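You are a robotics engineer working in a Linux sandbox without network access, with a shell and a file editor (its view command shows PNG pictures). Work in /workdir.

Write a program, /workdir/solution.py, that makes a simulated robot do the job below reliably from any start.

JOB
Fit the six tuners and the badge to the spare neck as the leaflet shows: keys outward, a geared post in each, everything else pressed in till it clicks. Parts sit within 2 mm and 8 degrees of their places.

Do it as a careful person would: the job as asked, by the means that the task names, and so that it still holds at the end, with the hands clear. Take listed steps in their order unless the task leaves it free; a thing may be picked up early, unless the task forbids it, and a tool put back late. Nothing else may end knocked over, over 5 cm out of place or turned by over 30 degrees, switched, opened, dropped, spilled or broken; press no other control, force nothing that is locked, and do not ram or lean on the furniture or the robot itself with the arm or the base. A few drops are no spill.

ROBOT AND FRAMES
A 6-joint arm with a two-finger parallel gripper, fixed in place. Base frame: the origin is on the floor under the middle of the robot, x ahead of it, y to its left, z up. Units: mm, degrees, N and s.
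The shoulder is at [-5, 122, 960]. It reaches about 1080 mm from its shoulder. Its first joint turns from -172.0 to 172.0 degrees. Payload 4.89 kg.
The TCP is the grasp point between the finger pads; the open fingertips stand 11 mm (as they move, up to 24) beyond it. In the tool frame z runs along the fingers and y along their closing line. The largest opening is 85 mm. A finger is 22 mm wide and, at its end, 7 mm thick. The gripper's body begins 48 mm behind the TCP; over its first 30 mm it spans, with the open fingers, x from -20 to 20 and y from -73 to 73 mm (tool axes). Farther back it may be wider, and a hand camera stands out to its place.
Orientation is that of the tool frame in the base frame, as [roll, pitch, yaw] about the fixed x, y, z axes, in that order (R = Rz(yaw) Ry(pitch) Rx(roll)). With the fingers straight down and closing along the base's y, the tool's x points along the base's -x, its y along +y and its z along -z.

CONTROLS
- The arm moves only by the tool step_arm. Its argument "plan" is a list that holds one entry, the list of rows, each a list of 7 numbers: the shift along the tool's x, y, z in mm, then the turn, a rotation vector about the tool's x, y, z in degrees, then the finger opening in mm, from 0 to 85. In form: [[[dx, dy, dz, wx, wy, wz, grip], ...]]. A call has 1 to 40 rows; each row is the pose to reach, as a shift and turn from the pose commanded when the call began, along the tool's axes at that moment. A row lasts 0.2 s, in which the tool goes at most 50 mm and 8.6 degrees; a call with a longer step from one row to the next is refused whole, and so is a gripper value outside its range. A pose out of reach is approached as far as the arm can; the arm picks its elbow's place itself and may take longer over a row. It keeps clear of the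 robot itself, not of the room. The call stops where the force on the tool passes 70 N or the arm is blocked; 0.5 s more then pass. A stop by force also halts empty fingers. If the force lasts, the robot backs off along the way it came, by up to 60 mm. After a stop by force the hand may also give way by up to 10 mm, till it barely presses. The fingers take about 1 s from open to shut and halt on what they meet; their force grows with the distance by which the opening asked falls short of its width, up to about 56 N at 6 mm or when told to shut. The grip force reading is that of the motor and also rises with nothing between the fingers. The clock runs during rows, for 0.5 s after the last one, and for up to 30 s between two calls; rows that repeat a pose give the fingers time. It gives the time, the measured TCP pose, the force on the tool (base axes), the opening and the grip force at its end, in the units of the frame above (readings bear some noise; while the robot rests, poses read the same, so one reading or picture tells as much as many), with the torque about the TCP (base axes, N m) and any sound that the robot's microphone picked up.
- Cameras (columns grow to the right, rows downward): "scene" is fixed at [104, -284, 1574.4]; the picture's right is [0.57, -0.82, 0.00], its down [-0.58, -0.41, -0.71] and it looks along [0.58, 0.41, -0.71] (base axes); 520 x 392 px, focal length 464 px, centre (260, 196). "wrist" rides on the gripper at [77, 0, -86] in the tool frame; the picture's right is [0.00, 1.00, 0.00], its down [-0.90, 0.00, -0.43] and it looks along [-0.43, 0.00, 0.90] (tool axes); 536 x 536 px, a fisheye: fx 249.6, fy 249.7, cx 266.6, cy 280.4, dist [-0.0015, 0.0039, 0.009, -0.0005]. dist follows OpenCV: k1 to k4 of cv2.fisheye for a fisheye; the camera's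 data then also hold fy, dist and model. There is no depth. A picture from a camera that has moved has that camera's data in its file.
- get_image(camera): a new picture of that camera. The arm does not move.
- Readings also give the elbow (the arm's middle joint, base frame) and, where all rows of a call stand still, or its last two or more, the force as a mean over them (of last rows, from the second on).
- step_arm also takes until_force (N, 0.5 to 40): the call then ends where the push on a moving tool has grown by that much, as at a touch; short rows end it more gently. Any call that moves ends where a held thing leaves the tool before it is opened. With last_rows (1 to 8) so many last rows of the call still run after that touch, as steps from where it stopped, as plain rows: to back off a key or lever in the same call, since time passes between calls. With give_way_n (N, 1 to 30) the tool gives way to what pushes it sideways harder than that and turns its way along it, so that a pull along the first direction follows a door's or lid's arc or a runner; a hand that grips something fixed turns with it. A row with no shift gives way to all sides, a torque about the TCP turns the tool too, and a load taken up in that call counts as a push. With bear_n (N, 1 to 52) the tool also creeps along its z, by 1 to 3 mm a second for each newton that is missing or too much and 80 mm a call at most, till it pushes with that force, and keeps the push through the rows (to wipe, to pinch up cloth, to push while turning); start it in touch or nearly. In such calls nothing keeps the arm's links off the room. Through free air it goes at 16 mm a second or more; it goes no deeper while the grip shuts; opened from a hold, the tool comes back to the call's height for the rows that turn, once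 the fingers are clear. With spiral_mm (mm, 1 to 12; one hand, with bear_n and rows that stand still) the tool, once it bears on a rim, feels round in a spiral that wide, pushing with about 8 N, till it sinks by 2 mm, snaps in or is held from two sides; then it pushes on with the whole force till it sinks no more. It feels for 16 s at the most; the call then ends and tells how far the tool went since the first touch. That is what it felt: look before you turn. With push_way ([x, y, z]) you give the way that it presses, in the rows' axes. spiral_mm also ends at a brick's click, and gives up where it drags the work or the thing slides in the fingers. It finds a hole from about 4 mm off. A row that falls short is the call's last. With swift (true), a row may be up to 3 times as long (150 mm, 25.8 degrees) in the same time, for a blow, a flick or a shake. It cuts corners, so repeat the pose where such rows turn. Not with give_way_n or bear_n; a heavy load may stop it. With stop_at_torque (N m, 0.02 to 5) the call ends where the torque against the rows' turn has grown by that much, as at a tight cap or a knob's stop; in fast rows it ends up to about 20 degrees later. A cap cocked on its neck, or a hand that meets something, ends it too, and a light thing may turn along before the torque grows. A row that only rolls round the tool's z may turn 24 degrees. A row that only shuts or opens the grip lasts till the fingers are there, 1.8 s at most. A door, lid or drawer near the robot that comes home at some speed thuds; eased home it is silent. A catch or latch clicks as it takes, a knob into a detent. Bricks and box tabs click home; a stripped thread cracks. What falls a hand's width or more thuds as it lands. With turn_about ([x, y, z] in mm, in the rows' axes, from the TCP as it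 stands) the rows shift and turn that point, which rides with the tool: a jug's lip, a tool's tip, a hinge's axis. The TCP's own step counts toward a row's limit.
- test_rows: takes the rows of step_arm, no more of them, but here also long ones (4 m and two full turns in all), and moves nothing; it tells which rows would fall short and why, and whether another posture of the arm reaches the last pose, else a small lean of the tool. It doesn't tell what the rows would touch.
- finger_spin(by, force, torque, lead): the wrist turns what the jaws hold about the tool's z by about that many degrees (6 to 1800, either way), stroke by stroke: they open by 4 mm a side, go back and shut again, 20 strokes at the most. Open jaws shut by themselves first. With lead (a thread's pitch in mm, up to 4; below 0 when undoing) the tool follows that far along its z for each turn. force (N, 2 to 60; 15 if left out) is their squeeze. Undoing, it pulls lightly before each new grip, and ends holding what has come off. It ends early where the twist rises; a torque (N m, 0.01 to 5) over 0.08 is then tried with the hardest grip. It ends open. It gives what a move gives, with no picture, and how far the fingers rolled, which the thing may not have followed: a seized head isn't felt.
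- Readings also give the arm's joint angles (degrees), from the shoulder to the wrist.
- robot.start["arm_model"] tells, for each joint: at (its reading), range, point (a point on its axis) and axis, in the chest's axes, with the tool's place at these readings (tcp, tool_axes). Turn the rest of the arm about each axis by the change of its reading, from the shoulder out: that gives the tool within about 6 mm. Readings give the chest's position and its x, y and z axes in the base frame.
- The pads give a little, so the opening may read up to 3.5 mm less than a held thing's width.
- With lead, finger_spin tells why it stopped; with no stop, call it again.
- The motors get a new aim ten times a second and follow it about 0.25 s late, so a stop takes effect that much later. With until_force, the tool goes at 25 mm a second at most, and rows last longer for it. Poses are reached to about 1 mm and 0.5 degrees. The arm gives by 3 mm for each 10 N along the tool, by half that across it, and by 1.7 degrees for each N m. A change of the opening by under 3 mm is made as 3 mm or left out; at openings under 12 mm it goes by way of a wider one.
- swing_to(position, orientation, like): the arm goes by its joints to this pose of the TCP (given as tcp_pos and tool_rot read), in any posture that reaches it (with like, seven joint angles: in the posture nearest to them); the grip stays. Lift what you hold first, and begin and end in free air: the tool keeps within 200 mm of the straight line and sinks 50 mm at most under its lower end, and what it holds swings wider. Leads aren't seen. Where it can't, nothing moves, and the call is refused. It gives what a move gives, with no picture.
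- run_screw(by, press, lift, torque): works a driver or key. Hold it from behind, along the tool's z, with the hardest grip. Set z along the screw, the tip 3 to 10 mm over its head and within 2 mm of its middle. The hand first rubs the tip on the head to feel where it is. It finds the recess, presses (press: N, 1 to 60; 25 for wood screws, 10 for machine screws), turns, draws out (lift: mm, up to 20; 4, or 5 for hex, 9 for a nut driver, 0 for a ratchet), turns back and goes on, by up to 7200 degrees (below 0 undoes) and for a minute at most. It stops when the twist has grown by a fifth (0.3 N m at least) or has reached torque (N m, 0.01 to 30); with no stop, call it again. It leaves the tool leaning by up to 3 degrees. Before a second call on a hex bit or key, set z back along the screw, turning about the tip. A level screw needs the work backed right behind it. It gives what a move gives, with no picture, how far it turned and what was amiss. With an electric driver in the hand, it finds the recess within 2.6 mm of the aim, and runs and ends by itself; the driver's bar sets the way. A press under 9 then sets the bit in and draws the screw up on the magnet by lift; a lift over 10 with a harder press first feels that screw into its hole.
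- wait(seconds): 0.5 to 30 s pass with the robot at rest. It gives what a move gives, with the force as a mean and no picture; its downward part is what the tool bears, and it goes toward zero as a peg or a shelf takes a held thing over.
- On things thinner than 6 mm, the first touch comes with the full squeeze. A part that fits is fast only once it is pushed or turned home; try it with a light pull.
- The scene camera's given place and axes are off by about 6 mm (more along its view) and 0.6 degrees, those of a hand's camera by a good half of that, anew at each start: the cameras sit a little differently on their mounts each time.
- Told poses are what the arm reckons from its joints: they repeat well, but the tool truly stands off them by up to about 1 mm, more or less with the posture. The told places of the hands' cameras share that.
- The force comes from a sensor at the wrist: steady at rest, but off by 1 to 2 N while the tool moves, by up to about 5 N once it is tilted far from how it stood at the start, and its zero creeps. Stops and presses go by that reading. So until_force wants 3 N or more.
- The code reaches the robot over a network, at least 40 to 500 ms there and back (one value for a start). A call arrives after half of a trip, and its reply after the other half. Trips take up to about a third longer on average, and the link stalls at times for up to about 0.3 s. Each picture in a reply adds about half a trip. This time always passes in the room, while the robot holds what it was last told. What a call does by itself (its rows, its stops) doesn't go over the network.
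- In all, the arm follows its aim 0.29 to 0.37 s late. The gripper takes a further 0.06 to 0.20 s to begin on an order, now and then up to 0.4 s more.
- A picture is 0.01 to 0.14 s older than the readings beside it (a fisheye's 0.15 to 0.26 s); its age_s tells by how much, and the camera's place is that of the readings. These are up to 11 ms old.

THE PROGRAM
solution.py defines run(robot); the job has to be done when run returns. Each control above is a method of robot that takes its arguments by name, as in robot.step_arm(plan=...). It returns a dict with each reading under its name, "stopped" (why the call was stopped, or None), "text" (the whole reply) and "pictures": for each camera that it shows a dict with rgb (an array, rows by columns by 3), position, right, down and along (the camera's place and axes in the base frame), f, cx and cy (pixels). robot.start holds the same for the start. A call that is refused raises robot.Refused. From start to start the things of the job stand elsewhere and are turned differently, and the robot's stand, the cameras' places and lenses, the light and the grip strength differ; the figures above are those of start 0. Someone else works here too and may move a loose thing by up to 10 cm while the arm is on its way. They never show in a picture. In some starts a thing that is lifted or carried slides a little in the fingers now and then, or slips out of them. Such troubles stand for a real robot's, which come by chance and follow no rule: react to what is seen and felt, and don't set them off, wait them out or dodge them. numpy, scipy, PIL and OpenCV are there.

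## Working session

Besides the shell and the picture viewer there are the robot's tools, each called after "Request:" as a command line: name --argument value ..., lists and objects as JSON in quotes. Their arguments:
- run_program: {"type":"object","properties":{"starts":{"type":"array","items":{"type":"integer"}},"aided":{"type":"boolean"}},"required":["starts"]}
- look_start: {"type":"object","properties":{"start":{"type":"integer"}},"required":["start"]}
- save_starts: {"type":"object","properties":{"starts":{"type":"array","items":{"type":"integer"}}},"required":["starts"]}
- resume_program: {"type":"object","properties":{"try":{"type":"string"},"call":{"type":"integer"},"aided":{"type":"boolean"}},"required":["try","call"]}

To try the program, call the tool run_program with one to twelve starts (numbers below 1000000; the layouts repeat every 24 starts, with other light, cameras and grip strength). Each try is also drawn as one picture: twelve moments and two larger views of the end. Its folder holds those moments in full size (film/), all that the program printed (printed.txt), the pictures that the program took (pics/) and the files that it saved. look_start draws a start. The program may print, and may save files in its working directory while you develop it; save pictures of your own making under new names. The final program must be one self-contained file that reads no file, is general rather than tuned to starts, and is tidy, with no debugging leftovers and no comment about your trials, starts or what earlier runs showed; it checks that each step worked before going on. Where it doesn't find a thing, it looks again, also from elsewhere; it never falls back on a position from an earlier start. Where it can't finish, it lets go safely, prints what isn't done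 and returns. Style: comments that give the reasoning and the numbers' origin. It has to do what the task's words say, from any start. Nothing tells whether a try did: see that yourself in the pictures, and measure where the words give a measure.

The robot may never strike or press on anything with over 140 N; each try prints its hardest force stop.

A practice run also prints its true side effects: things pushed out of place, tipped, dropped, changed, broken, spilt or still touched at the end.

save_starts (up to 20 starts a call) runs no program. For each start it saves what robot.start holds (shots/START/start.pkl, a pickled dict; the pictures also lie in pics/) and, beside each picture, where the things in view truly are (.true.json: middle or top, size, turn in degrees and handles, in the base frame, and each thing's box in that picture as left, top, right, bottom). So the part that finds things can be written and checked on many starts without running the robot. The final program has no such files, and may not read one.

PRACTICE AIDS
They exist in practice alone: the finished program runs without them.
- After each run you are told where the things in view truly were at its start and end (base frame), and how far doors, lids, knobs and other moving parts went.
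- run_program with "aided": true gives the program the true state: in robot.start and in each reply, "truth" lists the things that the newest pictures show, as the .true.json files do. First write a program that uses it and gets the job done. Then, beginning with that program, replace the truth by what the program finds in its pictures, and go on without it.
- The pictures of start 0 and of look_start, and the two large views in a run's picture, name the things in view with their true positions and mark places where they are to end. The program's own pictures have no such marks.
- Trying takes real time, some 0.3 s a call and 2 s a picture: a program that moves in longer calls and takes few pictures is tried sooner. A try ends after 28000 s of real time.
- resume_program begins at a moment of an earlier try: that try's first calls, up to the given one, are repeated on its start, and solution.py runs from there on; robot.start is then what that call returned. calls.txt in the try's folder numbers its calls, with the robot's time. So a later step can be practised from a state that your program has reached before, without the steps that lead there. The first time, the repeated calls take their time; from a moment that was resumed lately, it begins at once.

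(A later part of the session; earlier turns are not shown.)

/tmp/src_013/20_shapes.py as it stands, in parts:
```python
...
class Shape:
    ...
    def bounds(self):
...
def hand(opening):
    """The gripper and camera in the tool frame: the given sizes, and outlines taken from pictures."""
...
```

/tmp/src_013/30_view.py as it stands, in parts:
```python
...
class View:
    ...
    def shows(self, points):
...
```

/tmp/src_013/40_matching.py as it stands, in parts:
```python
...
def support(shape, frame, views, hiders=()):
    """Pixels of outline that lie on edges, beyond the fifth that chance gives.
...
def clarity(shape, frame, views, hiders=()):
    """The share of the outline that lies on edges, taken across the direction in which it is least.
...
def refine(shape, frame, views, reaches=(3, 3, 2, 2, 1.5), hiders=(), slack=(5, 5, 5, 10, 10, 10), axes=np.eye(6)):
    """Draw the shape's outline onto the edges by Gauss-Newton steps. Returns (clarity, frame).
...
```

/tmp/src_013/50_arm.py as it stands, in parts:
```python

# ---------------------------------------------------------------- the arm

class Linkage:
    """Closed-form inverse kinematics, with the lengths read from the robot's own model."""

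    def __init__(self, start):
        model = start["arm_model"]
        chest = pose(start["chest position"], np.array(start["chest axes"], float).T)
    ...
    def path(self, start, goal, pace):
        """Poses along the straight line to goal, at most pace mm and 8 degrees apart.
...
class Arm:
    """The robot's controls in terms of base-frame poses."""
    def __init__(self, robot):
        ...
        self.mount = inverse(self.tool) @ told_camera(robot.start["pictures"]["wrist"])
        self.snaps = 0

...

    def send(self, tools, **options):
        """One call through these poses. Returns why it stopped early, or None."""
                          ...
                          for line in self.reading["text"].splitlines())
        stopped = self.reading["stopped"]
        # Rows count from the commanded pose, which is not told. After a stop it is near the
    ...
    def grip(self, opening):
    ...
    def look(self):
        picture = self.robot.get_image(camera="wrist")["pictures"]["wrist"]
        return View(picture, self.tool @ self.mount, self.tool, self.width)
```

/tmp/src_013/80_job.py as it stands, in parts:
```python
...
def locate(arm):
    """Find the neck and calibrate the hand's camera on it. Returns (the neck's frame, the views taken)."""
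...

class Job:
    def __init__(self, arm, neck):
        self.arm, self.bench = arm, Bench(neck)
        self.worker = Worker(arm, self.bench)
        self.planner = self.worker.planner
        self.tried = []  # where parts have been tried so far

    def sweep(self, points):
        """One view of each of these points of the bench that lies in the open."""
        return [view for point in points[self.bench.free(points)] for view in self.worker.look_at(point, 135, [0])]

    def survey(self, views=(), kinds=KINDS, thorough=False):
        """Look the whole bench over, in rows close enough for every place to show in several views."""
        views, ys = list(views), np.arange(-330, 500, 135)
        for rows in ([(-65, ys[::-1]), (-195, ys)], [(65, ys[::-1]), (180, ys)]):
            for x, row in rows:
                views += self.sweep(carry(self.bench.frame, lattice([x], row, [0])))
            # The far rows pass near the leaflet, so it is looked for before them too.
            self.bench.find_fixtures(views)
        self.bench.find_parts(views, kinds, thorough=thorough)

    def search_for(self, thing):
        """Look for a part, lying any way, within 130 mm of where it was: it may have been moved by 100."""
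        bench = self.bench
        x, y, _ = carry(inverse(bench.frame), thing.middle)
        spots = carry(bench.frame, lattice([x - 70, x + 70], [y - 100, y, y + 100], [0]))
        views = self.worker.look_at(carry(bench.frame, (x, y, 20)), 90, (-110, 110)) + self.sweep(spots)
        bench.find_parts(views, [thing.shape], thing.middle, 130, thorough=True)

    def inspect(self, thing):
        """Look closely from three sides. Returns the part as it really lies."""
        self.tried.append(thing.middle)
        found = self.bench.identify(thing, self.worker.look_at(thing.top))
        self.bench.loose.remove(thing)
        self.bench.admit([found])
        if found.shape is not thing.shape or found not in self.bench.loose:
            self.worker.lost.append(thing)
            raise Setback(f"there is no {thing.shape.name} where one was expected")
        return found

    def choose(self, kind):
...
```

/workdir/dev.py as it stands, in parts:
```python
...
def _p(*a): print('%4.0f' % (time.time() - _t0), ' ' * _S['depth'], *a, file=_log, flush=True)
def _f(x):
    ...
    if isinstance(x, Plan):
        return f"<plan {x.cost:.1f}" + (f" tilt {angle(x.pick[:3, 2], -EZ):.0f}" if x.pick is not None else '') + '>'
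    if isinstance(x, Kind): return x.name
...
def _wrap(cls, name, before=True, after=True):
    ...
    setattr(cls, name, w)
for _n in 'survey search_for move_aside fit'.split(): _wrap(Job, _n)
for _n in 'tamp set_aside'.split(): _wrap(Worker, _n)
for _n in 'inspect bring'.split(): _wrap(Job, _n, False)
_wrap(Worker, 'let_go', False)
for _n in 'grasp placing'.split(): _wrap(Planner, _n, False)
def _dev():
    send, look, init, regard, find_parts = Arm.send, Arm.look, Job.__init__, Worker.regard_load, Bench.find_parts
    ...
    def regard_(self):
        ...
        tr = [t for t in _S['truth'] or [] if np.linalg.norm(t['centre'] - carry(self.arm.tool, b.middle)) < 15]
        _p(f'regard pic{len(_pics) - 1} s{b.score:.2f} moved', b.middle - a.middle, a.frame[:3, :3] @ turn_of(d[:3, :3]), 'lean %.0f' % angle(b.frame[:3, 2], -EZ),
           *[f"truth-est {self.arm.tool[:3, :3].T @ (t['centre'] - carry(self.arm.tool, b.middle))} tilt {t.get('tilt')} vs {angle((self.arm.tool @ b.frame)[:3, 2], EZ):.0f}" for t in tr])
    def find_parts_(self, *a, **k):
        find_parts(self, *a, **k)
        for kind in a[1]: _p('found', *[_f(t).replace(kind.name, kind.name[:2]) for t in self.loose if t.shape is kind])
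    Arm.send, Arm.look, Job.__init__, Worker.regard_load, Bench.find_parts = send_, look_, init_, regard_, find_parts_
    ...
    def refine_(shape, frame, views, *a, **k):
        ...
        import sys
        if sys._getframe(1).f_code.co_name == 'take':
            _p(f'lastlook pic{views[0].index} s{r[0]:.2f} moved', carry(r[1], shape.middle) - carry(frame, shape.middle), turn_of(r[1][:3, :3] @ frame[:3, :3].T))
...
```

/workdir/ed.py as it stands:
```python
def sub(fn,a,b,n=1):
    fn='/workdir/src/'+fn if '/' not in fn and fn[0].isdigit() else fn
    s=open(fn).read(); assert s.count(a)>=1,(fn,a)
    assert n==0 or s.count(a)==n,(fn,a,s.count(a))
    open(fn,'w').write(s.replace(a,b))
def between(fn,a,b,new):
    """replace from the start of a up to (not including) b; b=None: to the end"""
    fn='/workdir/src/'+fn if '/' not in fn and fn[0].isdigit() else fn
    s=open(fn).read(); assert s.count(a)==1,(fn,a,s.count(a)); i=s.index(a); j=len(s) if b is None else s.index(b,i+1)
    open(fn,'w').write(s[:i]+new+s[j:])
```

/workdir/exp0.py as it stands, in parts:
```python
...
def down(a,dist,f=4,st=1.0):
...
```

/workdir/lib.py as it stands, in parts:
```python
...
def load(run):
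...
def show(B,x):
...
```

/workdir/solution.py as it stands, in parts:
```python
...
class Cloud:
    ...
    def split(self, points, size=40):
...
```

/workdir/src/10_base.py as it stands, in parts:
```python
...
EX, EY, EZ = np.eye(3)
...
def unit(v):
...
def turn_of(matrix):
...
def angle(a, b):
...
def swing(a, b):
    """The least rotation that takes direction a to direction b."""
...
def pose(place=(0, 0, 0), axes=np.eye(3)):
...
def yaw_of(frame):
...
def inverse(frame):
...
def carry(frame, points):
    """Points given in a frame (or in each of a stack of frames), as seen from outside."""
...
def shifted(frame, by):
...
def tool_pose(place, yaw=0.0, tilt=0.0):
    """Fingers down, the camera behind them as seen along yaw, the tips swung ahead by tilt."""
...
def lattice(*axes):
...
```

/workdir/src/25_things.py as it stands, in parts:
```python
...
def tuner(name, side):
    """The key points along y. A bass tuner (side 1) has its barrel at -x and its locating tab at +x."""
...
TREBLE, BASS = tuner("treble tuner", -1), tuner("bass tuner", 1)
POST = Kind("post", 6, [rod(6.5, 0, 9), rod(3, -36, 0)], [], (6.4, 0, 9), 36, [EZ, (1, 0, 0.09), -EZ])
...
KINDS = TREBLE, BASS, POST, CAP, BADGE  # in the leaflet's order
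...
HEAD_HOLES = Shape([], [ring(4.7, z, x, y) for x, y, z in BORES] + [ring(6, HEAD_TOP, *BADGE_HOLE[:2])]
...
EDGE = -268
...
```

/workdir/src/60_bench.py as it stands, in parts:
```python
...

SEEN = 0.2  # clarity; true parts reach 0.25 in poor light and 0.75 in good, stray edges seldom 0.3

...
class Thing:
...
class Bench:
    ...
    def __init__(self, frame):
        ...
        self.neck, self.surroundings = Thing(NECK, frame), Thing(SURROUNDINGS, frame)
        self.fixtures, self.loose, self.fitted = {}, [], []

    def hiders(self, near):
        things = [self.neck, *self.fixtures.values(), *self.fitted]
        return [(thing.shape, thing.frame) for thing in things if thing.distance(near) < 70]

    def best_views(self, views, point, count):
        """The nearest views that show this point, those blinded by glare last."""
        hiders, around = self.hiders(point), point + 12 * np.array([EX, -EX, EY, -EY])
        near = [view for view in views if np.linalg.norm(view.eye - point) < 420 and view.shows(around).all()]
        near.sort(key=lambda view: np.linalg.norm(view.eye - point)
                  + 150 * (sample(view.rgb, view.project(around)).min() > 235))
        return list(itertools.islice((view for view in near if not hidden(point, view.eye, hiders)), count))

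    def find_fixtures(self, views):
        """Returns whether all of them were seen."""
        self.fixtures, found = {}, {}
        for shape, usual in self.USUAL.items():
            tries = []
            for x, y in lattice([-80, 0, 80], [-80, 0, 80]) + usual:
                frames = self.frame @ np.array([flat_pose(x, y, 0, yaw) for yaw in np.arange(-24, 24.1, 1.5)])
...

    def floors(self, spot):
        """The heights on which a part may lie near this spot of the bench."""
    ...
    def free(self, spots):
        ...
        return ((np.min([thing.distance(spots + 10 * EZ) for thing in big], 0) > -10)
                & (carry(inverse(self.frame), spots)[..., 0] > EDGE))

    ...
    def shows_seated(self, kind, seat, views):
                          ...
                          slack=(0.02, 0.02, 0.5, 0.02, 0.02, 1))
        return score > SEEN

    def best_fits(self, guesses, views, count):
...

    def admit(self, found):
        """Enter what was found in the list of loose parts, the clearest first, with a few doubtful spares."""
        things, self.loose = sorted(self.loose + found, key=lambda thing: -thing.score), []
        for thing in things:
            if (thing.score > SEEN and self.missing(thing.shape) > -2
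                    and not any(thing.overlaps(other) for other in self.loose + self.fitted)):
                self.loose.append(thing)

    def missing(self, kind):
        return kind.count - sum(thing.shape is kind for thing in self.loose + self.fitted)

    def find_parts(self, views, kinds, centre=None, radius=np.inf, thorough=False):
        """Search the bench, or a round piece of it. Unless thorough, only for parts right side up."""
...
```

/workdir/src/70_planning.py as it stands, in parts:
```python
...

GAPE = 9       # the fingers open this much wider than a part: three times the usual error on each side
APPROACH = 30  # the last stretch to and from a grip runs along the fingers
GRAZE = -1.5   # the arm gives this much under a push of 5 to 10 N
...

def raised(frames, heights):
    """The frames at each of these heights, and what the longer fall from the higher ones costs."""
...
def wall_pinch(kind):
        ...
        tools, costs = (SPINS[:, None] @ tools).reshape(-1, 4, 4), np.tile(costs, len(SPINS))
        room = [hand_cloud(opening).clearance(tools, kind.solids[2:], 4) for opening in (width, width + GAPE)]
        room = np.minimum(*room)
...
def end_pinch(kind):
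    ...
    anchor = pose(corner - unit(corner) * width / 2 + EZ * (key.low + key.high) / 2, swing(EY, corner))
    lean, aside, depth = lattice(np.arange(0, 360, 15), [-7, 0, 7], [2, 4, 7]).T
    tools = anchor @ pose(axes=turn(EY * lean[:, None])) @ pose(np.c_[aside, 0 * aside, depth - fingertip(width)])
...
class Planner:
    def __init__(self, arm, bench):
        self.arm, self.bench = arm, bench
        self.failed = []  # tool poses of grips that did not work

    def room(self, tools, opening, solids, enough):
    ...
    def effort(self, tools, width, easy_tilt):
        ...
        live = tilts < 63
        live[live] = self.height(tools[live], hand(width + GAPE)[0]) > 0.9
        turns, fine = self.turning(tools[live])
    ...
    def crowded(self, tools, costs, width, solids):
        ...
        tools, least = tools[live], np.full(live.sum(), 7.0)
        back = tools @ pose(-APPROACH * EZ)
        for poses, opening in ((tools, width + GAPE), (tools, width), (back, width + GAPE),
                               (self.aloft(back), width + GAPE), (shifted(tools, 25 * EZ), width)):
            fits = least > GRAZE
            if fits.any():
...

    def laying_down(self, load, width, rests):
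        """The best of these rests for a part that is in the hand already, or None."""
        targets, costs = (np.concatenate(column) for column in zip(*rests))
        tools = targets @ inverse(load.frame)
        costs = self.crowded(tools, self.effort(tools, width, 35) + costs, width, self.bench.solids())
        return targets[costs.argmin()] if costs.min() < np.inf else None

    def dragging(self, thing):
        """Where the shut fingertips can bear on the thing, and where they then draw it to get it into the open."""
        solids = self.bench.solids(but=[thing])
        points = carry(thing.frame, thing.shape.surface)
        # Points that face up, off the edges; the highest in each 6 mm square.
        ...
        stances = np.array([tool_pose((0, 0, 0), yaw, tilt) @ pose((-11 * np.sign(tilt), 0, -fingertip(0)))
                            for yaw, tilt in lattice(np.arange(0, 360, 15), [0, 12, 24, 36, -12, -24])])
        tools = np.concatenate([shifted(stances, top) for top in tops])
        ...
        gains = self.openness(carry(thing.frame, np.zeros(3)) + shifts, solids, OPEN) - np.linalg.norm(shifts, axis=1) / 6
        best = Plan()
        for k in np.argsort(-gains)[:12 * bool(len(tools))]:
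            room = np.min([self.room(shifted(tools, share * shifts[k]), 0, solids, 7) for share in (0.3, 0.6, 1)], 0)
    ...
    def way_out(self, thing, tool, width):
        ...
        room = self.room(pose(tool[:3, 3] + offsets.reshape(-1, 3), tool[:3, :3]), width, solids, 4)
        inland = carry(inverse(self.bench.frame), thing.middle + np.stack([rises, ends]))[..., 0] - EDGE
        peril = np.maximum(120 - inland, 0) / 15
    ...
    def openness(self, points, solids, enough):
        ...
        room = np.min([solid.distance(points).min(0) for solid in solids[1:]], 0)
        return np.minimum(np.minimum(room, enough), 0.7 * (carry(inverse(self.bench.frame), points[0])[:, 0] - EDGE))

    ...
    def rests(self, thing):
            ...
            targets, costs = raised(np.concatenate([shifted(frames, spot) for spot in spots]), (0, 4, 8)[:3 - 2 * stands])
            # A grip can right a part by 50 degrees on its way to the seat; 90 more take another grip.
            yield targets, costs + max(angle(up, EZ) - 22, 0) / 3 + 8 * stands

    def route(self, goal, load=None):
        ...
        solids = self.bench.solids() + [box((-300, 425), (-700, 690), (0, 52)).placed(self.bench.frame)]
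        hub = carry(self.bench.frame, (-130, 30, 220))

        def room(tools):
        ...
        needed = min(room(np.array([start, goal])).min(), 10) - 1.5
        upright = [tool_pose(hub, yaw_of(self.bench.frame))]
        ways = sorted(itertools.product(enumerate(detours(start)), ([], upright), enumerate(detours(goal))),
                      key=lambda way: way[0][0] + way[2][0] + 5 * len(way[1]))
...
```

```bash
cd /workdir && cat > e1.py <<'EOF'
from ed import *
# ---- arm
sub('50_arm.py','''# ---------------------------------------------------------------- the arm

''','''# ---------------------------------------------------------------- the arm

class Setback(Exception):
    """A step did not work out. The job goes on once the hand is free and has looked again."""


''')
between('50_arm.py','    def send(self, tools, **options):','        stopped = self.reading["stopped"]','''    def call(self, control, **arguments):
        """Use a control, and count the clicks that were heard meanwhile."""
        try:
            reply = control(**arguments)
        except self.robot.Refused as refusal:
            raise Setback(f"the robot refused: {refusal}") from refusal
        self.clicks += any(row.startswith("heard") and ("snap" in row or "click" in row)
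                           for row in reply["text"].splitlines())
        return reply

    def send(self, tools, **options):
        """One call through these poses. Returns why it stopped early, or None."""
        steps = inverse(self.aim) @ np.asarray(tools)
        rows = np.c_[steps[:, :3, 3], turn_of(steps[:, :3, :3]), np.full(len(steps), self.opening)]
        self.reading = self.call(self.robot.step_arm, plan=[rows.tolist()], **options)
''')
sub('50_arm.py','self.snaps = 0','self.clicks = 0  # heard since the last part was fitted')
sub('50_arm.py','self.robot.get_image(camera="wrist")','self.call(self.robot.get_image, camera="wrist")')

# ---- bench
sub('60_bench.py','SEEN = 0.2  # clarity; true parts reach 0.25 in poor light and 0.75 in good, stray edges seldom 0.3',
'''# True parts have a clarity of 0.25 in poor light and 0.75 in good; stray edges seldom reach 0.3.
SEEN, CLEAR = 0.2, 0.3''')
sub('60_bench.py','''        self.fixtures, self.loose, self.fitted = {}, [], []
''','''        self.fixtures, self.loose, self.fitted = {}, [], []
        self.tried = []  # the places of the parts that have been tried, once for each try

    def parts(self, kind):
        return [thing for thing in self.loose if thing.shape is kind]

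    def vacant(self, kind):
        """The seats that still lack a part of this kind."""
        return [seat for seat in self.frame @ np.array(seats(kind))
                if not any(thing.shape is kind and np.allclose(thing.frame, seat) for thing in self.fitted)]

    def lacks(self, kind):
        return sum(thing.score > CLEAR for thing in self.parts(kind)) < len(self.vacant(kind))

    def tries(self, thing):
        return sum(np.linalg.norm(thing.middle - place) < 10 for place in self.tried)

    def promise(self, thing):
        return thing.score - 0.3 * self.tries(thing)
''')
sub('60_bench.py','        return score > SEEN\n','        return score > CLEAR\n')
between('60_bench.py','    def admit(self, found):','    def find_parts(','''    def admit(self, found):
        """Enter what was found in the list of loose parts, the clearest first, with two doubtful spares of a kind."""
        things, self.loose = sorted(self.loose + found, key=lambda thing: -thing.score), []
        for thing in things:
            if thing.score > SEEN and not any(thing.overlaps(other) for other in self.loose + self.fitted):
                self.loose.append(thing)
        self.loose = [thing for kind in KINDS for thing in
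                      sorted(self.parts(kind), key=self.promise, reverse=True)[:len(self.vacant(kind)) + 2]]

''')
sub('60_bench.py','''    def floors(self, spot):''','''    def fixtures_stand(self, views):
        """Whether the holders that these views show are still where they were."""
        near = [(thing, self.best_views(views, thing.frame[:3, 3] + 10 * EZ, 8)) for thing in self.fixtures.values()]
        return all(clarity(thing.shape, thing.frame, views) > 0.5 * thing.score
                   for thing, views in near if len(views) > 3 and thing.shape is not LEAFLET)

    def floors(self, spot):''')
# ---- planning
sub('70_planning.py','''        back = tools @ pose(-APPROACH * EZ)
        for poses, opening in ((tools, width + GAPE), (tools, width), (back, width + GAPE),
                               (self.aloft(back), width + GAPE), (shifted(tools, 25 * EZ), width)):
''','''        back = tools @ pose(-APPROACH * EZ)
        trials = [(poses, gaping(width)) for poses in (tools, back, self.aloft(back))]
        for poses, opening in trials + [(tools, width), (shifted(tools, 25 * EZ), width)] * bool(width):
''')
sub('70_planning.py','hand(width + GAPE)[0]) > 0.9','hand(gaping(width))[0]) > 0.9')
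sub('70_planning.py','for opening in (width, width + GAPE)]','for opening in (width, gaping(width))]')
sub('70_planning.py','''GAPE = 9       # the fingers open this much wider than a part: three times the usual error on each side
''','')
sub('70_planning.py','''def raised(frames, heights):''','''def gaping(width):
    """The opening with which to approach: 4.5 mm to spare on each side, three times the usual error."""
    return width + 9 if width else 0


def uprighting(rise):
    """The cost of a part whose axis rises by this sine. A grip rights it by 50 degrees; 90 more take another."""
    return max(np.degrees(np.arccos(np.clip(rise, -1, 1))) - 22, 0) / 3


def raised(frames, heights):''')
sub('70_planning.py','max(angle(up, EZ) - 22, 0) / 3 + 8 * stands','uprighting(up[2]) + 8 * stands')
sub('70_planning.py','''            # A grip can right a part by 50 degrees on its way to the seat; 90 more take another grip.
''','')
sub('70_planning.py','[0, 12, 24, 36, -12, -24])])','np.arange(-36, 49, 12))])')
sub('70_planning.py','''        best = Plan()
        for k in np.argsort(-gains)''','''        # Dragging is less sure than a grip, and it topples a post that stands on its gear.
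        costs += 25 + uprighting(thing.frame[2, 2]) + 35 * (thing.shape is POST and abs(thing.frame[2, 2]) > 0.9)
        best = Plan()
        for k in np.argsort(-gains)''')
between('70_planning.py','    def laying_down(','    def dragging(','''    def laying_down(self, load, width, rests):
        """The best of these rests for a part that is in the hand already; failing that, as it is held."""
        targets, costs = (np.concatenate(column) for column in zip(*rests))
        tools = targets @ inverse(load.frame)
        costs = self.crowded(tools, self.effort(tools, width, 35) + costs, width, self.bench.solids())
        if costs.min() < np.inf:
            return targets[costs.argmin()]
        over = self.aloft(pose(self.free_spots(1, [])[0], self.arm.aim[:3, :3]), load)
        return shifted(over, (2 - SAFE) * EZ) @ load.frame

''')
sub('70_planning.py','''        hub = carry(self.bench.frame, (-130, 30, 220))
''','''        hub = self.hub[:3, 3]
''')
sub('70_planning.py','''        upright = [tool_pose(hub, yaw_of(self.bench.frame))]
''','')
sub('70_planning.py','([], upright)','([], [self.hub])')
sub('70_planning.py','''        self.failed = []  # tool poses of grips that did not work
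''','''        self.hub = bench.frame @ tool_pose((-130, 30, 220))  # well clear of everything
        self.failed = []  # tool poses of grips that did not work
''')
sub('70_planning.py','[-7, 0, 7], [2, 4, 7]).T','[-7, 0, 7], [1, 2, 4, 7]).T')
EOF
python e1.py
cat > src/75_worker.py <<'EOF'


# ---------------------------------------------------------------- the hand's work

def between_pads(kind, frame):
    """A part's frame in the tool's, once the flat pads have centred its round wall."""
    centre = np.mean(kind.wall[1:]) * EZ
    axes = swing(frame[:3, 2], frame[:3, 2] * (1, 0, 1)) @ frame[:3, :3]
    return pose(carry(frame, centre) * (1, 0, 1) - axes @ centre, axes)


class Worker:
    """Looking, taking and putting. Each step checks its outcome and raises Setback if it is wrong."""

    def __init__(self, arm, bench):
        self.arm, self.bench, self.planner = arm, bench, Planner(arm, bench)
        self.load, self.width = None, 0  # the part in the hand, in the tool's frame, and its width there
        self.lost = []                   # parts that have gone astray, each where it was last known

    def ill_held(self):
        # The pads give by up to 3.5 mm.
        return self.load is not None and not -4 < self.arm.width - self.width < 2.5

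    def check_load(self):
        if self.ill_held():
            raise Setback(f"the {self.load.shape.name} is not in the fingers as it should be")

    def move(self, *goals):
        stopped = self.arm.move(*goals)
        self.check_load()
        if stopped:
            raise Setback(stopped)

    def feel(self, *goals, force=5, pace=2.0):
        """Creep through the goals until something is touched. Returns how far it fell short.

        At 2 mm a row the arm's lag lets it run on by 3 mm, which it yields under 10 N.
        """
        self.arm.move(*goals, pace=pace, until_force=force)
        self.check_load()
        return np.linalg.norm(self.arm.tool[:3, 3] - goals[-1][:3, 3])

    def press(self, force, rows=None, **options):
        """Bear straight down."""
        way = self.arm.aim[:3, :3].T @ -EZ
        self.arm.send([self.arm.aim] * 5 if rows is None else rows, bear_n=force, push_way=way.tolist(), **options)
        self.check_load()

    def travel(self, goal):
        stops = self.planner.route(goal, self.load)
        if stops is None:
            raise Setback("there is no clear way")
        self.move(*stops)

    def back_off(self):
        """From wherever a step ended, get the hand to a safe height. It keeps only a part that it holds well."""
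        if self.ill_held():
            self.lost.append(self.let_go())
        if self.planner.aloft(self.arm.aim, self.load)[2, 3] > self.arm.aim[2, 3] + 3:
            back = self.arm.aim if self.load else self.arm.aim @ pose(-APPROACH * EZ)
            self.arm.move(back, self.planner.aloft(back, self.load), pace=10)

    def look_at(self, point, distance=72, bearings=(-110, 0, 110)):
        """Views of the point, one along each bearing, as far as they can be had.

        A disc that is seen from one side only looks the same as one tilted the other way.
        """
        views = []
        for bearing in bearings:
            goal = self.planner.outlook(point, distance, bearing, [view.eye for view in views])
            stops = None if goal is None else self.planner.route(goal)
            if stops:
                self.move(*stops)
                if self.arm.opening < 85:
                    self.arm.grip(85)
                views.append(self.arm.look())
        return views

    def approach(self, thing, plan):
        """Bring the fingers to the planned pose at a loose part. Returns the part's frame as it then shows."""
        kind, back = thing.shape, plan.pick @ pose(-APPROACH * EZ)
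        self.arm.grip(gaping(plan.width))
        self.travel(self.planner.aloft(back))
        if self.feel(back, force=8, pace=5) > 3:
            raise Setback(f"something is in the way to the {kind.name}")
        # A last look from this posture cancels the arm's own error, and shows if the part has been moved.
        # One view cannot tell the height, so that is kept.
        score, frame = refine(kind, thing.frame, [self.arm.look()], hiders=self.bench.hiders(thing.middle),
                              slack=(2, 2, 0.02, 0.02, 0.02, 3))
        if score < 0.3 * thing.score:
            raise Setback(f"the {kind.name} is no longer where it was")
        pick = frame @ inverse(thing.frame) @ plan.pick
        if self.feel(pick @ pose(-APPROACH / 2 * EZ), pick) > 3:
            raise Setback(f"the fingers met something on their way to the {kind.name}")
        return frame

    def take(self, thing, plan):
        """Grip a loose part and lift it."""
        kind = thing.shape
        frame = self.approach(thing, plan)
        self.arm.grip(0)
        self.bench.loose.remove(thing)
        held = inverse(self.arm.tool) @ frame
        self.load = Thing(kind, between_pads(kind, held) if plan.width == wall_pinch(kind).width else held, thing.score)
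        self.width = plan.width
        self.check_load()
        stops = [shifted(self.arm.aim, offset) for offset in self.planner.way_out(thing, self.arm.aim, plan.width)]
        if self.feel(*stops, self.planner.aloft(stops[-1], self.load), force=20, pace=5) > 5:
            self.lost.append(self.let_go())
            raise Setback(f"the {kind.name} is caught on something")

    def drag(self, thing, plan):
        """Draw a part into the open under the shut fingertips, whose rubber holds it better than the bench does."""
        frame, shift = self.approach(thing, plan), (plan.target - thing.frame)[:3, 3]
        self.press(8)
        self.press(8, self.arm.linkage.path(self.arm.aim, shifted(self.arm.aim, shift), 3))
        self.bench.loose.remove(thing)
        self.bench.loose.append(Thing(thing.shape, shifted(frame, shift), thing.score))
        self.back_off()

    def regard_load(self):
        """Measure how the part sits in the fingers, as it may have slid.

        Only shifts across the line of sight show. The pads let it turn about their closing line and its own axis.
        """
        kind, frame = self.load.shape, self.load.frame
        view, tool = self.arm.look(), self.arm.tool
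        sight = unit((self.load.middle - self.arm.mount[:3, 3]) * (1, 0, 1))
        axes = block_diag(*(tool[:3, :3] @ np.array([np.cross(EY, way), EY, way]).T for way in (sight, frame[:3, 2])))
        fits = [refine(kind, shifted(tool @ frame, slide * axes[:3, 0]), [view], slack=(3, 0.1, 0.05, 0.1, 0.3, 5), axes=axes)[1]
                for slide in (0, -3, 3, -6, 6, -9, 9)]
        # A slide is rare, so it has to fit clearly better than none.
        merits = np.array([support(kind, fit, [view]) for fit in fits])
        merits[0] += 0.2 * abs(merits[0])
        self.load = Thing(kind, between_pads(kind, inverse(tool) @ fits[merits.argmax()]), self.load.score)

    def short_of(self, target):
        """How far the load is over this frame."""
        return (self.arm.tool @ self.load.frame - target)[2, 3]

    def hover(self, target):
        """Carry the load to a safe height over the target frame."""
        over = shifted(target, EZ * (self.load.shape.lead + 6))
        self.travel(self.planner.aloft(over @ inverse(self.load.frame), self.load))

    def lower(self, target):
        """Take the load straight down until it is at the target frame or touches."""
        goal = target @ inverse(self.load.frame)
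        self.feel(shifted(goal, EZ * (self.load.shape.lead + 6)), goal)

    def let_go(self):
        """Open the fingers. Returns the part where it was let go."""
        thing = Thing(self.load.shape, self.arm.tool @ self.load.frame, self.load.score)
        self.load = None
        self.arm.grip(min(gaping(max(self.width, self.arm.width)), 85))
        return thing

    def insert(self, target, force, within):
        """Get the load into its hole, to within so many mm of the target frame, feeling round for it if need be."""
        for spiral in (3, 5):
            self.hover(target)
            self.regard_load()
            self.lower(target)
            if self.short_of(target) > 3 or self.load.shape is not POST:
                self.press(force, spiral_mm=spiral)
            if self.arm.clicks or self.short_of(target) < within:
                return
            self.back_off()
            if not self.load:
                break
        raise Setback("the part does not go in")

    def set_aside(self, target):
        """Lay the load on the bench, or stand a post in the rack."""
        if self.load.shape is POST and self.bench.in_socket(Thing(POST, shifted(target, -6 * EZ))):
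            self.insert(target, 10, 26)
        else:
            self.hover(target)
            self.lower(target)
        self.bench.loose.append(self.let_go())
        self.back_off()

    def tamp(self, kind, seat):
        """Press a part home with the shut fingertips, as a grip slides before a stiff fit gives."""
        touch = self.planner.tamping(carry(seat, EZ * kind.bounds[1, 2]))
        if touch is None:
            raise Setback(f"there is no room to press the {kind.name} home")
        self.arm.grip(0)
        self.travel(self.planner.aloft(shifted(touch, 10 * EZ)))
        self.feel(touch)
        # The fits take up to 45 N.
        self.press(52)
        self.back_off()
EOF
python - <<'EOF'
from ed import *
between('80_job.py','class Job:',None,'''class Job:
    def __init__(self, arm, neck):
        self.arm, self.bench = arm, Bench(neck)
        self.worker = Worker(arm, self.bench)
        self.planner = self.worker.planner
        # Each new search looks from another side, so that glare and shadows fall elsewhere.
        self.bearings = itertools.cycle((0, 100, -100))

    def sweep(self, points, bearing):
        """One view of each of these points of the bench that lies in the open."""
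        return [view for point in points[self.bench.free(points)]
                for view in self.worker.look_at(point, 135, [bearing])]

    def survey(self, views=()):
        """Look the whole bench over, in rows close enough for every place to show in several views."""
        bench, views, ys, bearing = self.bench, list(views), np.arange(-330, 500, 135), next(self.bearings)
        for rows in ([(-65, ys[::-1]), (-195, ys)], [(65, ys[::-1]), (180, ys)]):
            for x, row in rows:
                views += self.sweep(carry(bench.frame, lattice([x], row, [0])), bearing)
            # The far rows pass near the leaflet, so it is looked for before them too.
            bench.find_fixtures(views)
        bench.loose = []
        bench.find_parts(views, [kind for kind in KINDS if bench.vacant(kind)])
        bench.find_parts(views, [kind for kind in KINDS if bench.lacks(kind)], thorough=True)

    def search_for(self, thing):
        """Look for a part, lying any way, within 130 mm of where it was: it may have been moved by 100."""
        bench, kind = self.bench, thing.shape
        # One that left the fingers over its seat may well have fallen in.
        if any(self.finish(kind, seat) for seat in bench.vacant(kind)
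               if np.linalg.norm((seat[:3, 3] - thing.frame[:3, 3])[:2]) < 15) or not bench.lacks(kind):
            return
        x, y, _ = carry(inverse(bench.frame), thing.middle)
        views = self.worker.look_at(carry(bench.frame, (x, y, 20)), 90, (-110, 110))
        views += self.sweep(carry(bench.frame, lattice([x - 70, x + 70], [y - 100, y, y + 100], [0])), 0)
        if bench.fixtures_stand(views):
            bench.find_parts(views, [kind], thing.middle, 130, thorough=True)
        else:
            self.survey(views)

    def inspect(self, thing):
        """Look closely from three sides. Returns the part as it really lies."""
        bench = self.bench
        bench.tried.append(thing.middle)
        found = bench.identify(thing, self.worker.look_at(thing.top))
        bench.loose.remove(thing)
        if found:
            bench.loose = [other for other in bench.loose if not other.overlaps(found)] + [found]
        if not found or found.shape is not thing.shape:
            self.worker.lost.append(thing)
            raise Setback(f"there is no {thing.shape.name} where one was expected")
        return found

    def choose(self, kind):
        """The most promising loose part of this kind. One on or by the head comes first, as it is in the way."""
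        bench = self.bench
        if all(bench.tries(thing) % 4 == 3 for thing in bench.parts(kind)):
            self.survey()
        return max(bench.parts(kind), default=None,
                   key=lambda thing: bench.promise(thing) + 0.5 * (HEAD_HOLES.distance(bench.local(thing.middle)) < 50))

    def bring(self, thing, seat, detour):
        """Fit the part. If that is harder by more than the detour, or no seat is given, move it to a better place."""
        worker, planner = self.worker, self.planner
        fitting = Plan() if seat is None else planner.fitting(thing, seat)
        moving = planner.setting_aside(thing, fitting.cost - detour)
        if min(fitting.cost - detour, moving.cost) > 30:
            moving = min(moving, planner.dragging(thing), key=lambda plan: plan.cost)
        plan = moving if moving.cost + detour < fitting.cost else fitting
        if plan.cost == np.inf:
            raise Setback(f"there is no room to grip the {thing.shape.name}")
        planner.failed.append(plan.pick)
        if not plan.width:
            worker.drag(thing, plan)
            return
        worker.take(thing, plan)
        planner.failed.pop()
        if plan is moving:
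            worker.set_aside(plan.target)
        else:
            self.seat_load(seat, plan.target)

    def seat_load(self, seat, target):
        """Put the part in the hand into its seat, and see it home."""
        worker, kind = self.worker, self.worker.load.shape
        if kind is POST:
            # With 9 of its shaft's 36 mm in the bore, it drops home by itself.
            worker.insert(target, 10, 27 - (target - seat)[2, 3])
        else:
            # A click is due 2 mm short of the seat; 30 N is what a grip can push without sliding.
            worker.insert(target, 30, 3.5)
        thing = worker.let_go()
        worker.back_off()
        if not self.finish(kind, seat, [] if self.arm.clicks else [self.arm.look()]):
            worker.lost.append(thing)
            raise Setback(f"the {kind.name} is not in its seat")

    def finish(self, kind, seat, views=None):
        """If a part is in this seat, press it home where it still needs that. Returns whether it is then fitted."""
        bench, thing = self.bench, Thing(kind, seat, CLEAR)
        if kind is POST or not self.arm.clicks:
            if not bench.shows_seated(kind, seat, views or self.worker.look_at(thing.top)):
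                return False
            if kind is not POST:
                self.worker.tamp(kind, seat)
                if not self.arm.clicks:
                    bench.loose.append(thing)
                    raise Setback(f"the {kind.name} does not click, and has to be set in anew")
        self.arm.clicks = 0
        bench.fitted.append(thing)
        bench.loose = [other for other in bench.loose if not other.overlaps(thing)]
        return True

    def free_hand(self, attempt):
        """Get the hand to a safe height, and empty. Every other attempt passes over the first choice of rests."""
        worker = self.worker
        worker.back_off()
        if worker.load:
            rests = list(self.planner.rests(worker.load))[attempt % 2:]
            worker.set_aside(self.planner.laying_down(worker.load, worker.width, rests))

    def persist(self, step, done, tries):
        """Repeat a step until it is done, recovering from setbacks. Returns whether it got done."""
        for attempt in range(tries):
            try:
                self.free_hand(attempt)
                while self.worker.lost:
                    self.search_for(self.worker.lost.pop())
                if not done():
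                    step(attempt)
                if done():
                    return True
            except Setback as setback:
                print(f"Setback: {setback}.")
        return False

    def clear_head(self):
        """Move away the parts that would be hard to grip under the fitted keys."""
        bench = self.bench
        tuners = [Thing(kind, seat) for kind in (TREBLE, BASS) for seat in bench.vacant(kind)]

        @functools.cache
        def covered(thing):
            if min(tuner.distance(np.r_[thing.middle[:2], tuner.middle[2]]) for tuner in tuners) > 35:
                return False
            bench.fitted = tuners
            # An easy grip costs about 8.
            plan = self.planner.setting_aside(thing, 12 + uprighting(thing.frame[2, 2]))
            bench.fitted = []
            return plan.pick is None

        def step(_):
            thing = min(filter(covered, bench.loose), key=lambda thing: self.planner.setting_aside(thing).cost)
            self.bring(self.inspect(thing), None, 0)

        self.persist(step, lambda: not any(map(covered, bench.loose)), 10)

    def fit_one(self, kind):
        """Fill one more seat with a part of this kind."""
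        bench, count = self.bench, len(self.bench.fitted)

        def step(attempt):
            thing = self.choose(kind)
            if thing and (attempt < 5 or attempt % 5):
                self.bring(self.inspect(thing), bench.vacant(kind)[0], 10 + 2 * attempt)
            elif not any(self.finish(kind, seat) for seat in bench.vacant(kind)) and not thing:
                raise Setback(f"no loose {kind.name} is to be seen")

        if not self.persist(step, lambda: len(bench.fitted) > count, 20):
            raise Setback(f"a {kind.name} could not be fitted")

    def do(self, views):
        self.persist(lambda _: self.survey(views), lambda: self.bench.loose, 3)
        self.clear_head()
        for kind in KINDS:
            while self.bench.vacant(kind):
                self.fit_one(kind)

    def withdraw(self):
        """Lay down what the hand may still hold, and take it clear of the work."""
        self.worker.lost = []
        hub = self.planner.hub
        self.persist(lambda _: self.worker.travel(hub),
                     lambda: np.linalg.norm((self.arm.tool - hub)[:3, 3]) < 10, 4)


def run(robot):
    arm = Arm(robot)
    try:
        neck, views = locate(arm)
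    except Setback as setback:
        print(f"Nothing is fitted: {setback}.")
        return
    job = Job(arm, neck)
    try:
        job.do(views)
    except Setback as setback:
        print(f"Stopping: {setback}.")
    job.withdraw()
    undone = [f"{len(job.bench.vacant(kind))} x {kind.name}" for kind in KINDS if job.bench.vacant(kind)]
    print(f"Not fitted: {', '.join(undone)}." if undone else "All parts are fitted.")
''')
sub('60_bench.py','''    def parts(self, kind):''','''    def local(self, points):
        return carry(inverse(self.frame), points)

    def parts(self, kind):''')
sub('60_bench.py','(carry(inverse(self.frame), spots)[..., 0] > EDGE)','(self.local(spots)[..., 0] > EDGE)')
sub('70_planning.py','carry(inverse(self.bench.frame), thing.middle + np.stack([rises, ends]))','self.bench.local(thing.middle + np.stack([rises, ends]))')
sub('70_planning.py','carry(inverse(self.bench.frame), points[0])','self.bench.local(points[0])')
sub('80_job.py','carry(inverse(bench.frame), thing.middle)','bench.local(thing.middle)')
EOF
grep -n "GAPE\|snaps\|missing(" src/*.py; grep -h " w " runs/012_start2/dev.log | head -5; grep -h "plan\|bring" runs/012_start2/dev.log | head -20
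```

```text
 201    send#89 t160.6 {'until_force': 5} @[ 22.1 -36.1  89.6] off [-0.1 -0.4  9.4] tilt 1 F [-0.4, 0.2, 0.1] w 18.0 [] the force on the tool changed by as much as w
 204    send#90 t163.6 {'bear_n': 30, 'spiral_mm': 3} @[ 22.9 -35.4  81.3] off [ 0.8  0.7 -8.3] tilt 1 F [-2.47, 0.26, 9.22] w 18.0 [] it sank and bears again, or is held from two 
 210     send#96 t172.4 {'until_force': 5} @[ 22.1 -43.9  89.3] off [0.1 0.2 1.4] tilt 0 F [-0.7, 0.5, 0.3] w 0.0 [] the force on the tool changed by as much as w
 212     send#97 t174.2 {'bear_n': 52} @[ 22.  -43.9  87.6] off [-0.1  0.  -1.7] tilt 0 F [-9.58, 0.58, 31.55] w 0.0 ['heard: snap'] 
 233    send#112 t204.4 {'until_force': 20} @[-146.   415.8  108.1] off [ 0.2  0.  -5.8] tilt 48 F [-0.9, -0.2, 2.4] w 0.0 [] the held thing left the tool; the commanded p
 137  <grasp <plan 5.3 tilt 1>
 139  <grasp <plan 4.5 tilt 0>
 146  <grasp <plan 5.3 tilt 1>
 151  <grasp <plan 5.3 tilt 1>
 152  <grasp <plan 4.5 tilt 0>
 159  <grasp <plan 5.3 tilt 1>
 180    <grasp <plan 7.1 tilt 21>
 222    <grasp <plan 8.7 tilt 48>
 233   !bring Setback('the treble tuner is not in the fingers as it should be')
 266    <grasp <plan 6.9 tilt 21>
 332    <grasp <plan 9.5 tilt 39>
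 383    <grasp <plan 6.9 tilt 2>
 416    <grasp <plan 6.8 tilt 20>
 451    <grasp <plan 8.9 tilt 37>
 490    <grasp <plan 5.1 tilt 0>
 519    <grasp <plan 5.1 tilt 0>
 558    <grasp <plan 5.4 tilt 0>
 588    <grasp <plan 5.1 tilt 1>
 617    <grasp <plan 5.1 tilt 2>
 655    <grasp <plan 5.4 tilt 1>
```

```bash
cd /workdir && python - <<'EOF'
from ed import *
sub('./dev.py','''for _n in 'survey search_for move_aside fit'.split(): _wrap(Job, _n)
for _n in 'tamp set_aside'.split(): _wrap(Worker, _n)
for _n in 'inspect bring'.split(): _wrap(Job, _n, False)
_wrap(Worker, 'let_go', False)
for _n in 'grasp placing'.split(): _wrap(Planner, _n, False)
''','''for _n in 'survey search_for fit_one clear_head withdraw'.split(): _wrap(Job, _n)
for _n in 'tamp set_aside drag'.split(): _wrap(Worker, _n)
for _n in 'inspect bring'.split(): _wrap(Job, _n, False)
_wrap(Worker, 'let_go', False); _wrap(Bench, 'fixtures_stand', False)
_take = Worker.take
def _take2(self, thing, plan): _p('take', _f(plan), '->', _f(Thing(thing.shape, plan.target))); _take(self, thing, plan)
Worker.take = _take2
''')
sub('./dev.py','''f"<plan {x.cost:.1f}"''','''f"<plan {x.cost:.1f} w{x.width}"''')
sub('./dev.py',"co_name == 'take'","co_name == 'approach'")
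sub('./dev.py',"_p(f'regard pic{len(_pics) - 1} s{b.score:.2f} moved'","_p(f'regard pic{len(_pics) - 1} moved'")
sub('./dev.py',"[_f(t).replace(kind.name, kind.name[:2]) for t in self.loose if t.shape is kind])","[_f(t).replace(kind.name, kind.name[:2]) for t in self.loose if t.shape is kind], k or '')")
EOF
cat > src/00_header.py <<'EOF'
"""Fit six tuners, their posts and caps, and a badge to a guitar neck, in the leaflet's order.

The hand's camera is calibrated on the holes in the neck's head, and then surveys the bench.
Things are found by matching the edges of simple models to its pictures. Each part is looked
at closely, gripped so that it comes upright over its seat, and pressed in until it clicks.
Whatever slips or has been moved is searched for and taken up again, however it lies.
"""
EOF
cat src/*.py dev.py > solution.py && python -c "import solution" && export OMP_NUM_THREADS=1 OPENBLAS_NUM_THREADS=1 && (timeout 500 python t_b.py 013_start1 > /tmp/tb1.txt 2>&1 & timeout 500 python t_b.py 013_start4 > /tmp/tb4.txt 2>&1; wait); cat /tmp/tb1.txt /tmp/tb4.txt | cut -c1-230; rm -f dev.log
```

```text
<post [ 90.1 254.9  23. ] tilt 0 key 90 s0.46> fit(5 w13 t0) 2s
<post [-178.5  386.1    6.2] tilt 85 key 50 s0.46> out[26. -0.  3.] fit(24 w13 t35) 1s
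<post [-51.9 -73.6   5.6] tilt 86 key -142 s0.54> drag(110 w0 t48)->[ -91. -112.] 86 aside(33 w13 t26)->[ -75. -120.] 0 fit(5 w13 t0) 5s
<post [89.4 30.9 22.6] tilt 1 key 90 s0.54> fit(5 w13 t1) 3s
<post [-107.7  -23.7    5.7] tilt 84 key -69 s0.54> aside(38 w13 t6)->[-135.  470.] 85 fit(18 w13 t55) 4s
<post [ -74.5 -124.9   22.8] tilt 1 key 90 s0.47> fit(5 w13 t1) 3s
<treble tuner [-97.8 394.2  10.1] tilt 21 key 169 s0.65> fit(8 w18 t12) 3s
<treble tuner [-133.   -94.    11.7] tilt 170 key -177 s0.61> aside(57 w18 t43)->[-135.  510.] 109 aside(46 w56 t11)->[-185.  420.] 109 out[35. 20.  3.] aside(29 w56 t49)->[-185.  420.] 50 out[26. -0.  3.] fit(11 w18 t60) 7s
<treble tuner [-247.7  149.5    9.6] tilt 20 key -81 s0.44> out[100.  -0.  25.] fit(7 w18 t20) 1s
<bass tuner [-106.1  472.2   12.3] tilt 46 key 49 s0.56> fit(9 w18 t36) 2s
<bass tuner [164.3 228.1  10.3] tilt 108 key 81 s0.52> aside(48 w56 t27)->[-175.  420.] 109 out[ 22. -13.   3.] aside(30 w56 t19)->[-175.  420.] 50 out[26. -0.  3.] fit(12 w18 t33) 3s
<bass tuner [-58.8 213.1  12.2] tilt 47 key -150 s0.62> aside(43 w56 t16)->[ -75. -120.] 47 fit(10 w18 t27) 5s
<cap [-122.7   27.1    3.9] tilt 0 key 90 s0.67> fit(10 w22 t0) 1s
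<cap [ 59.7 -41.7   4. ] tilt 0 key 90 s0.67> STUCK 1s
<cap [-80.1 259.    4. ] tilt 0 key 90 s0.68> fit(9 w22 t0) 1s
<cap [-82.6 -49.6   4. ] tilt 0 key 90 s0.68> out[-4.  7.  3.] fit(10 w22 t0) 1s
<post [  90.2 -120.6   22.3] tilt 0 key 90 s0.44> fit(5 w13 t0) 3s
<post [-126.8    3.9    6. ] tilt 90 key 161 s0.46> fit(21 w13 t50) 1s
<post [-131.6  418.6   12.3] tilt 105 key 92 s0.49> fit(26 w13 t55) 1s
<post [129.9 230.3   5.2] tilt 85 key -164 s0.54> drag(100 w0 t36)->[ 82. 258.] 85 aside(27 w13 t25)->[-196. -162.] 0 out[65. -0. 41.] fit(8 w13 t0) 4s
<post [71.9 13.   5.4] tilt 85 key -25 s0.47> STUCK 1s
<post [ 71.  187.8   4.9] tilt 85 key 80 s0.56> drag(97 w0 t0)->[ 89. 218.] 85 fit(26 w13 t35) 3s
<treble tuner [ 77.2 260.8  11.9] tilt 47 key -103 s0.53> fit(9 w18 t37) 3s
<treble tuner [-144.4  172.3   22.1] tilt 2 key -4 s0.53> out[ 0.  0. 15.] fit(7 w18 t2) 1s
<treble tuner [ 92.1 -37.5  12.2] tilt 47 key 153 s0.63> fit(17 w18 t14) 1s
<bass tuner [  36.4 -115.9    9.5] tilt 109 key -99 s0.46> drag(116 w0 t12)->[  67. -133.] 109 aside(48 w56 t11)->[-145.  440.] 109 aside(30 w56 t19)->[-145.  440.] 50 fit(13 w18 t31) 8s
<treble tuner [-110.5  435.6   11.7] tilt 109 key 82 s0.36> aside(29 w56 t34)->[-145.  440.] 50 fit(21 w18 t9) 1s
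<bass tuner [-73.6  59.5  11.7] tilt 45 key 87 s0.53> fit(9 w18 t36) 1s
<cap [ -76.4 -119.7    3.3] tilt 0 key 90 s0.71> fit(10 w22 t0) 1s
<cap [ 73.7 159.6   4.2] tilt 180 key 90 s0.63> aside(70 w22 t0)->[-145.  440.] 180 aside(52 w22 t40)->[-145.  440.] 90 aside(38 w22 t0)->[-145.  440.] 90 fit(19 w22 t50) 6s
<cap [-114.8 -221.    22.8] tilt 0 key 90 s0.42> out[ 0.  0. 10.] fit(7 w22 t0) 5s
<cap [-112.7 -105.5   11.1] tilt 90 key -24 s0.39> aside(38 w22 t0)->[-145.  440.] 90 fit(19 w22 t50) 4s
<cap [-101.4  -46.     3.3] tilt 0 key 90 s0.60> fit(10 w22 t0) 1s
<cap [121.8  55.5   3.9] tilt 180 key 90 s0.59> aside(71 w22 t0)->[-145.  440.] 180 aside(52 w22 t40)->[-145.  440.] 90 aside(38 w22 t0)->[-145.  440.] 90 fit(19 w22 t50) 6s
```

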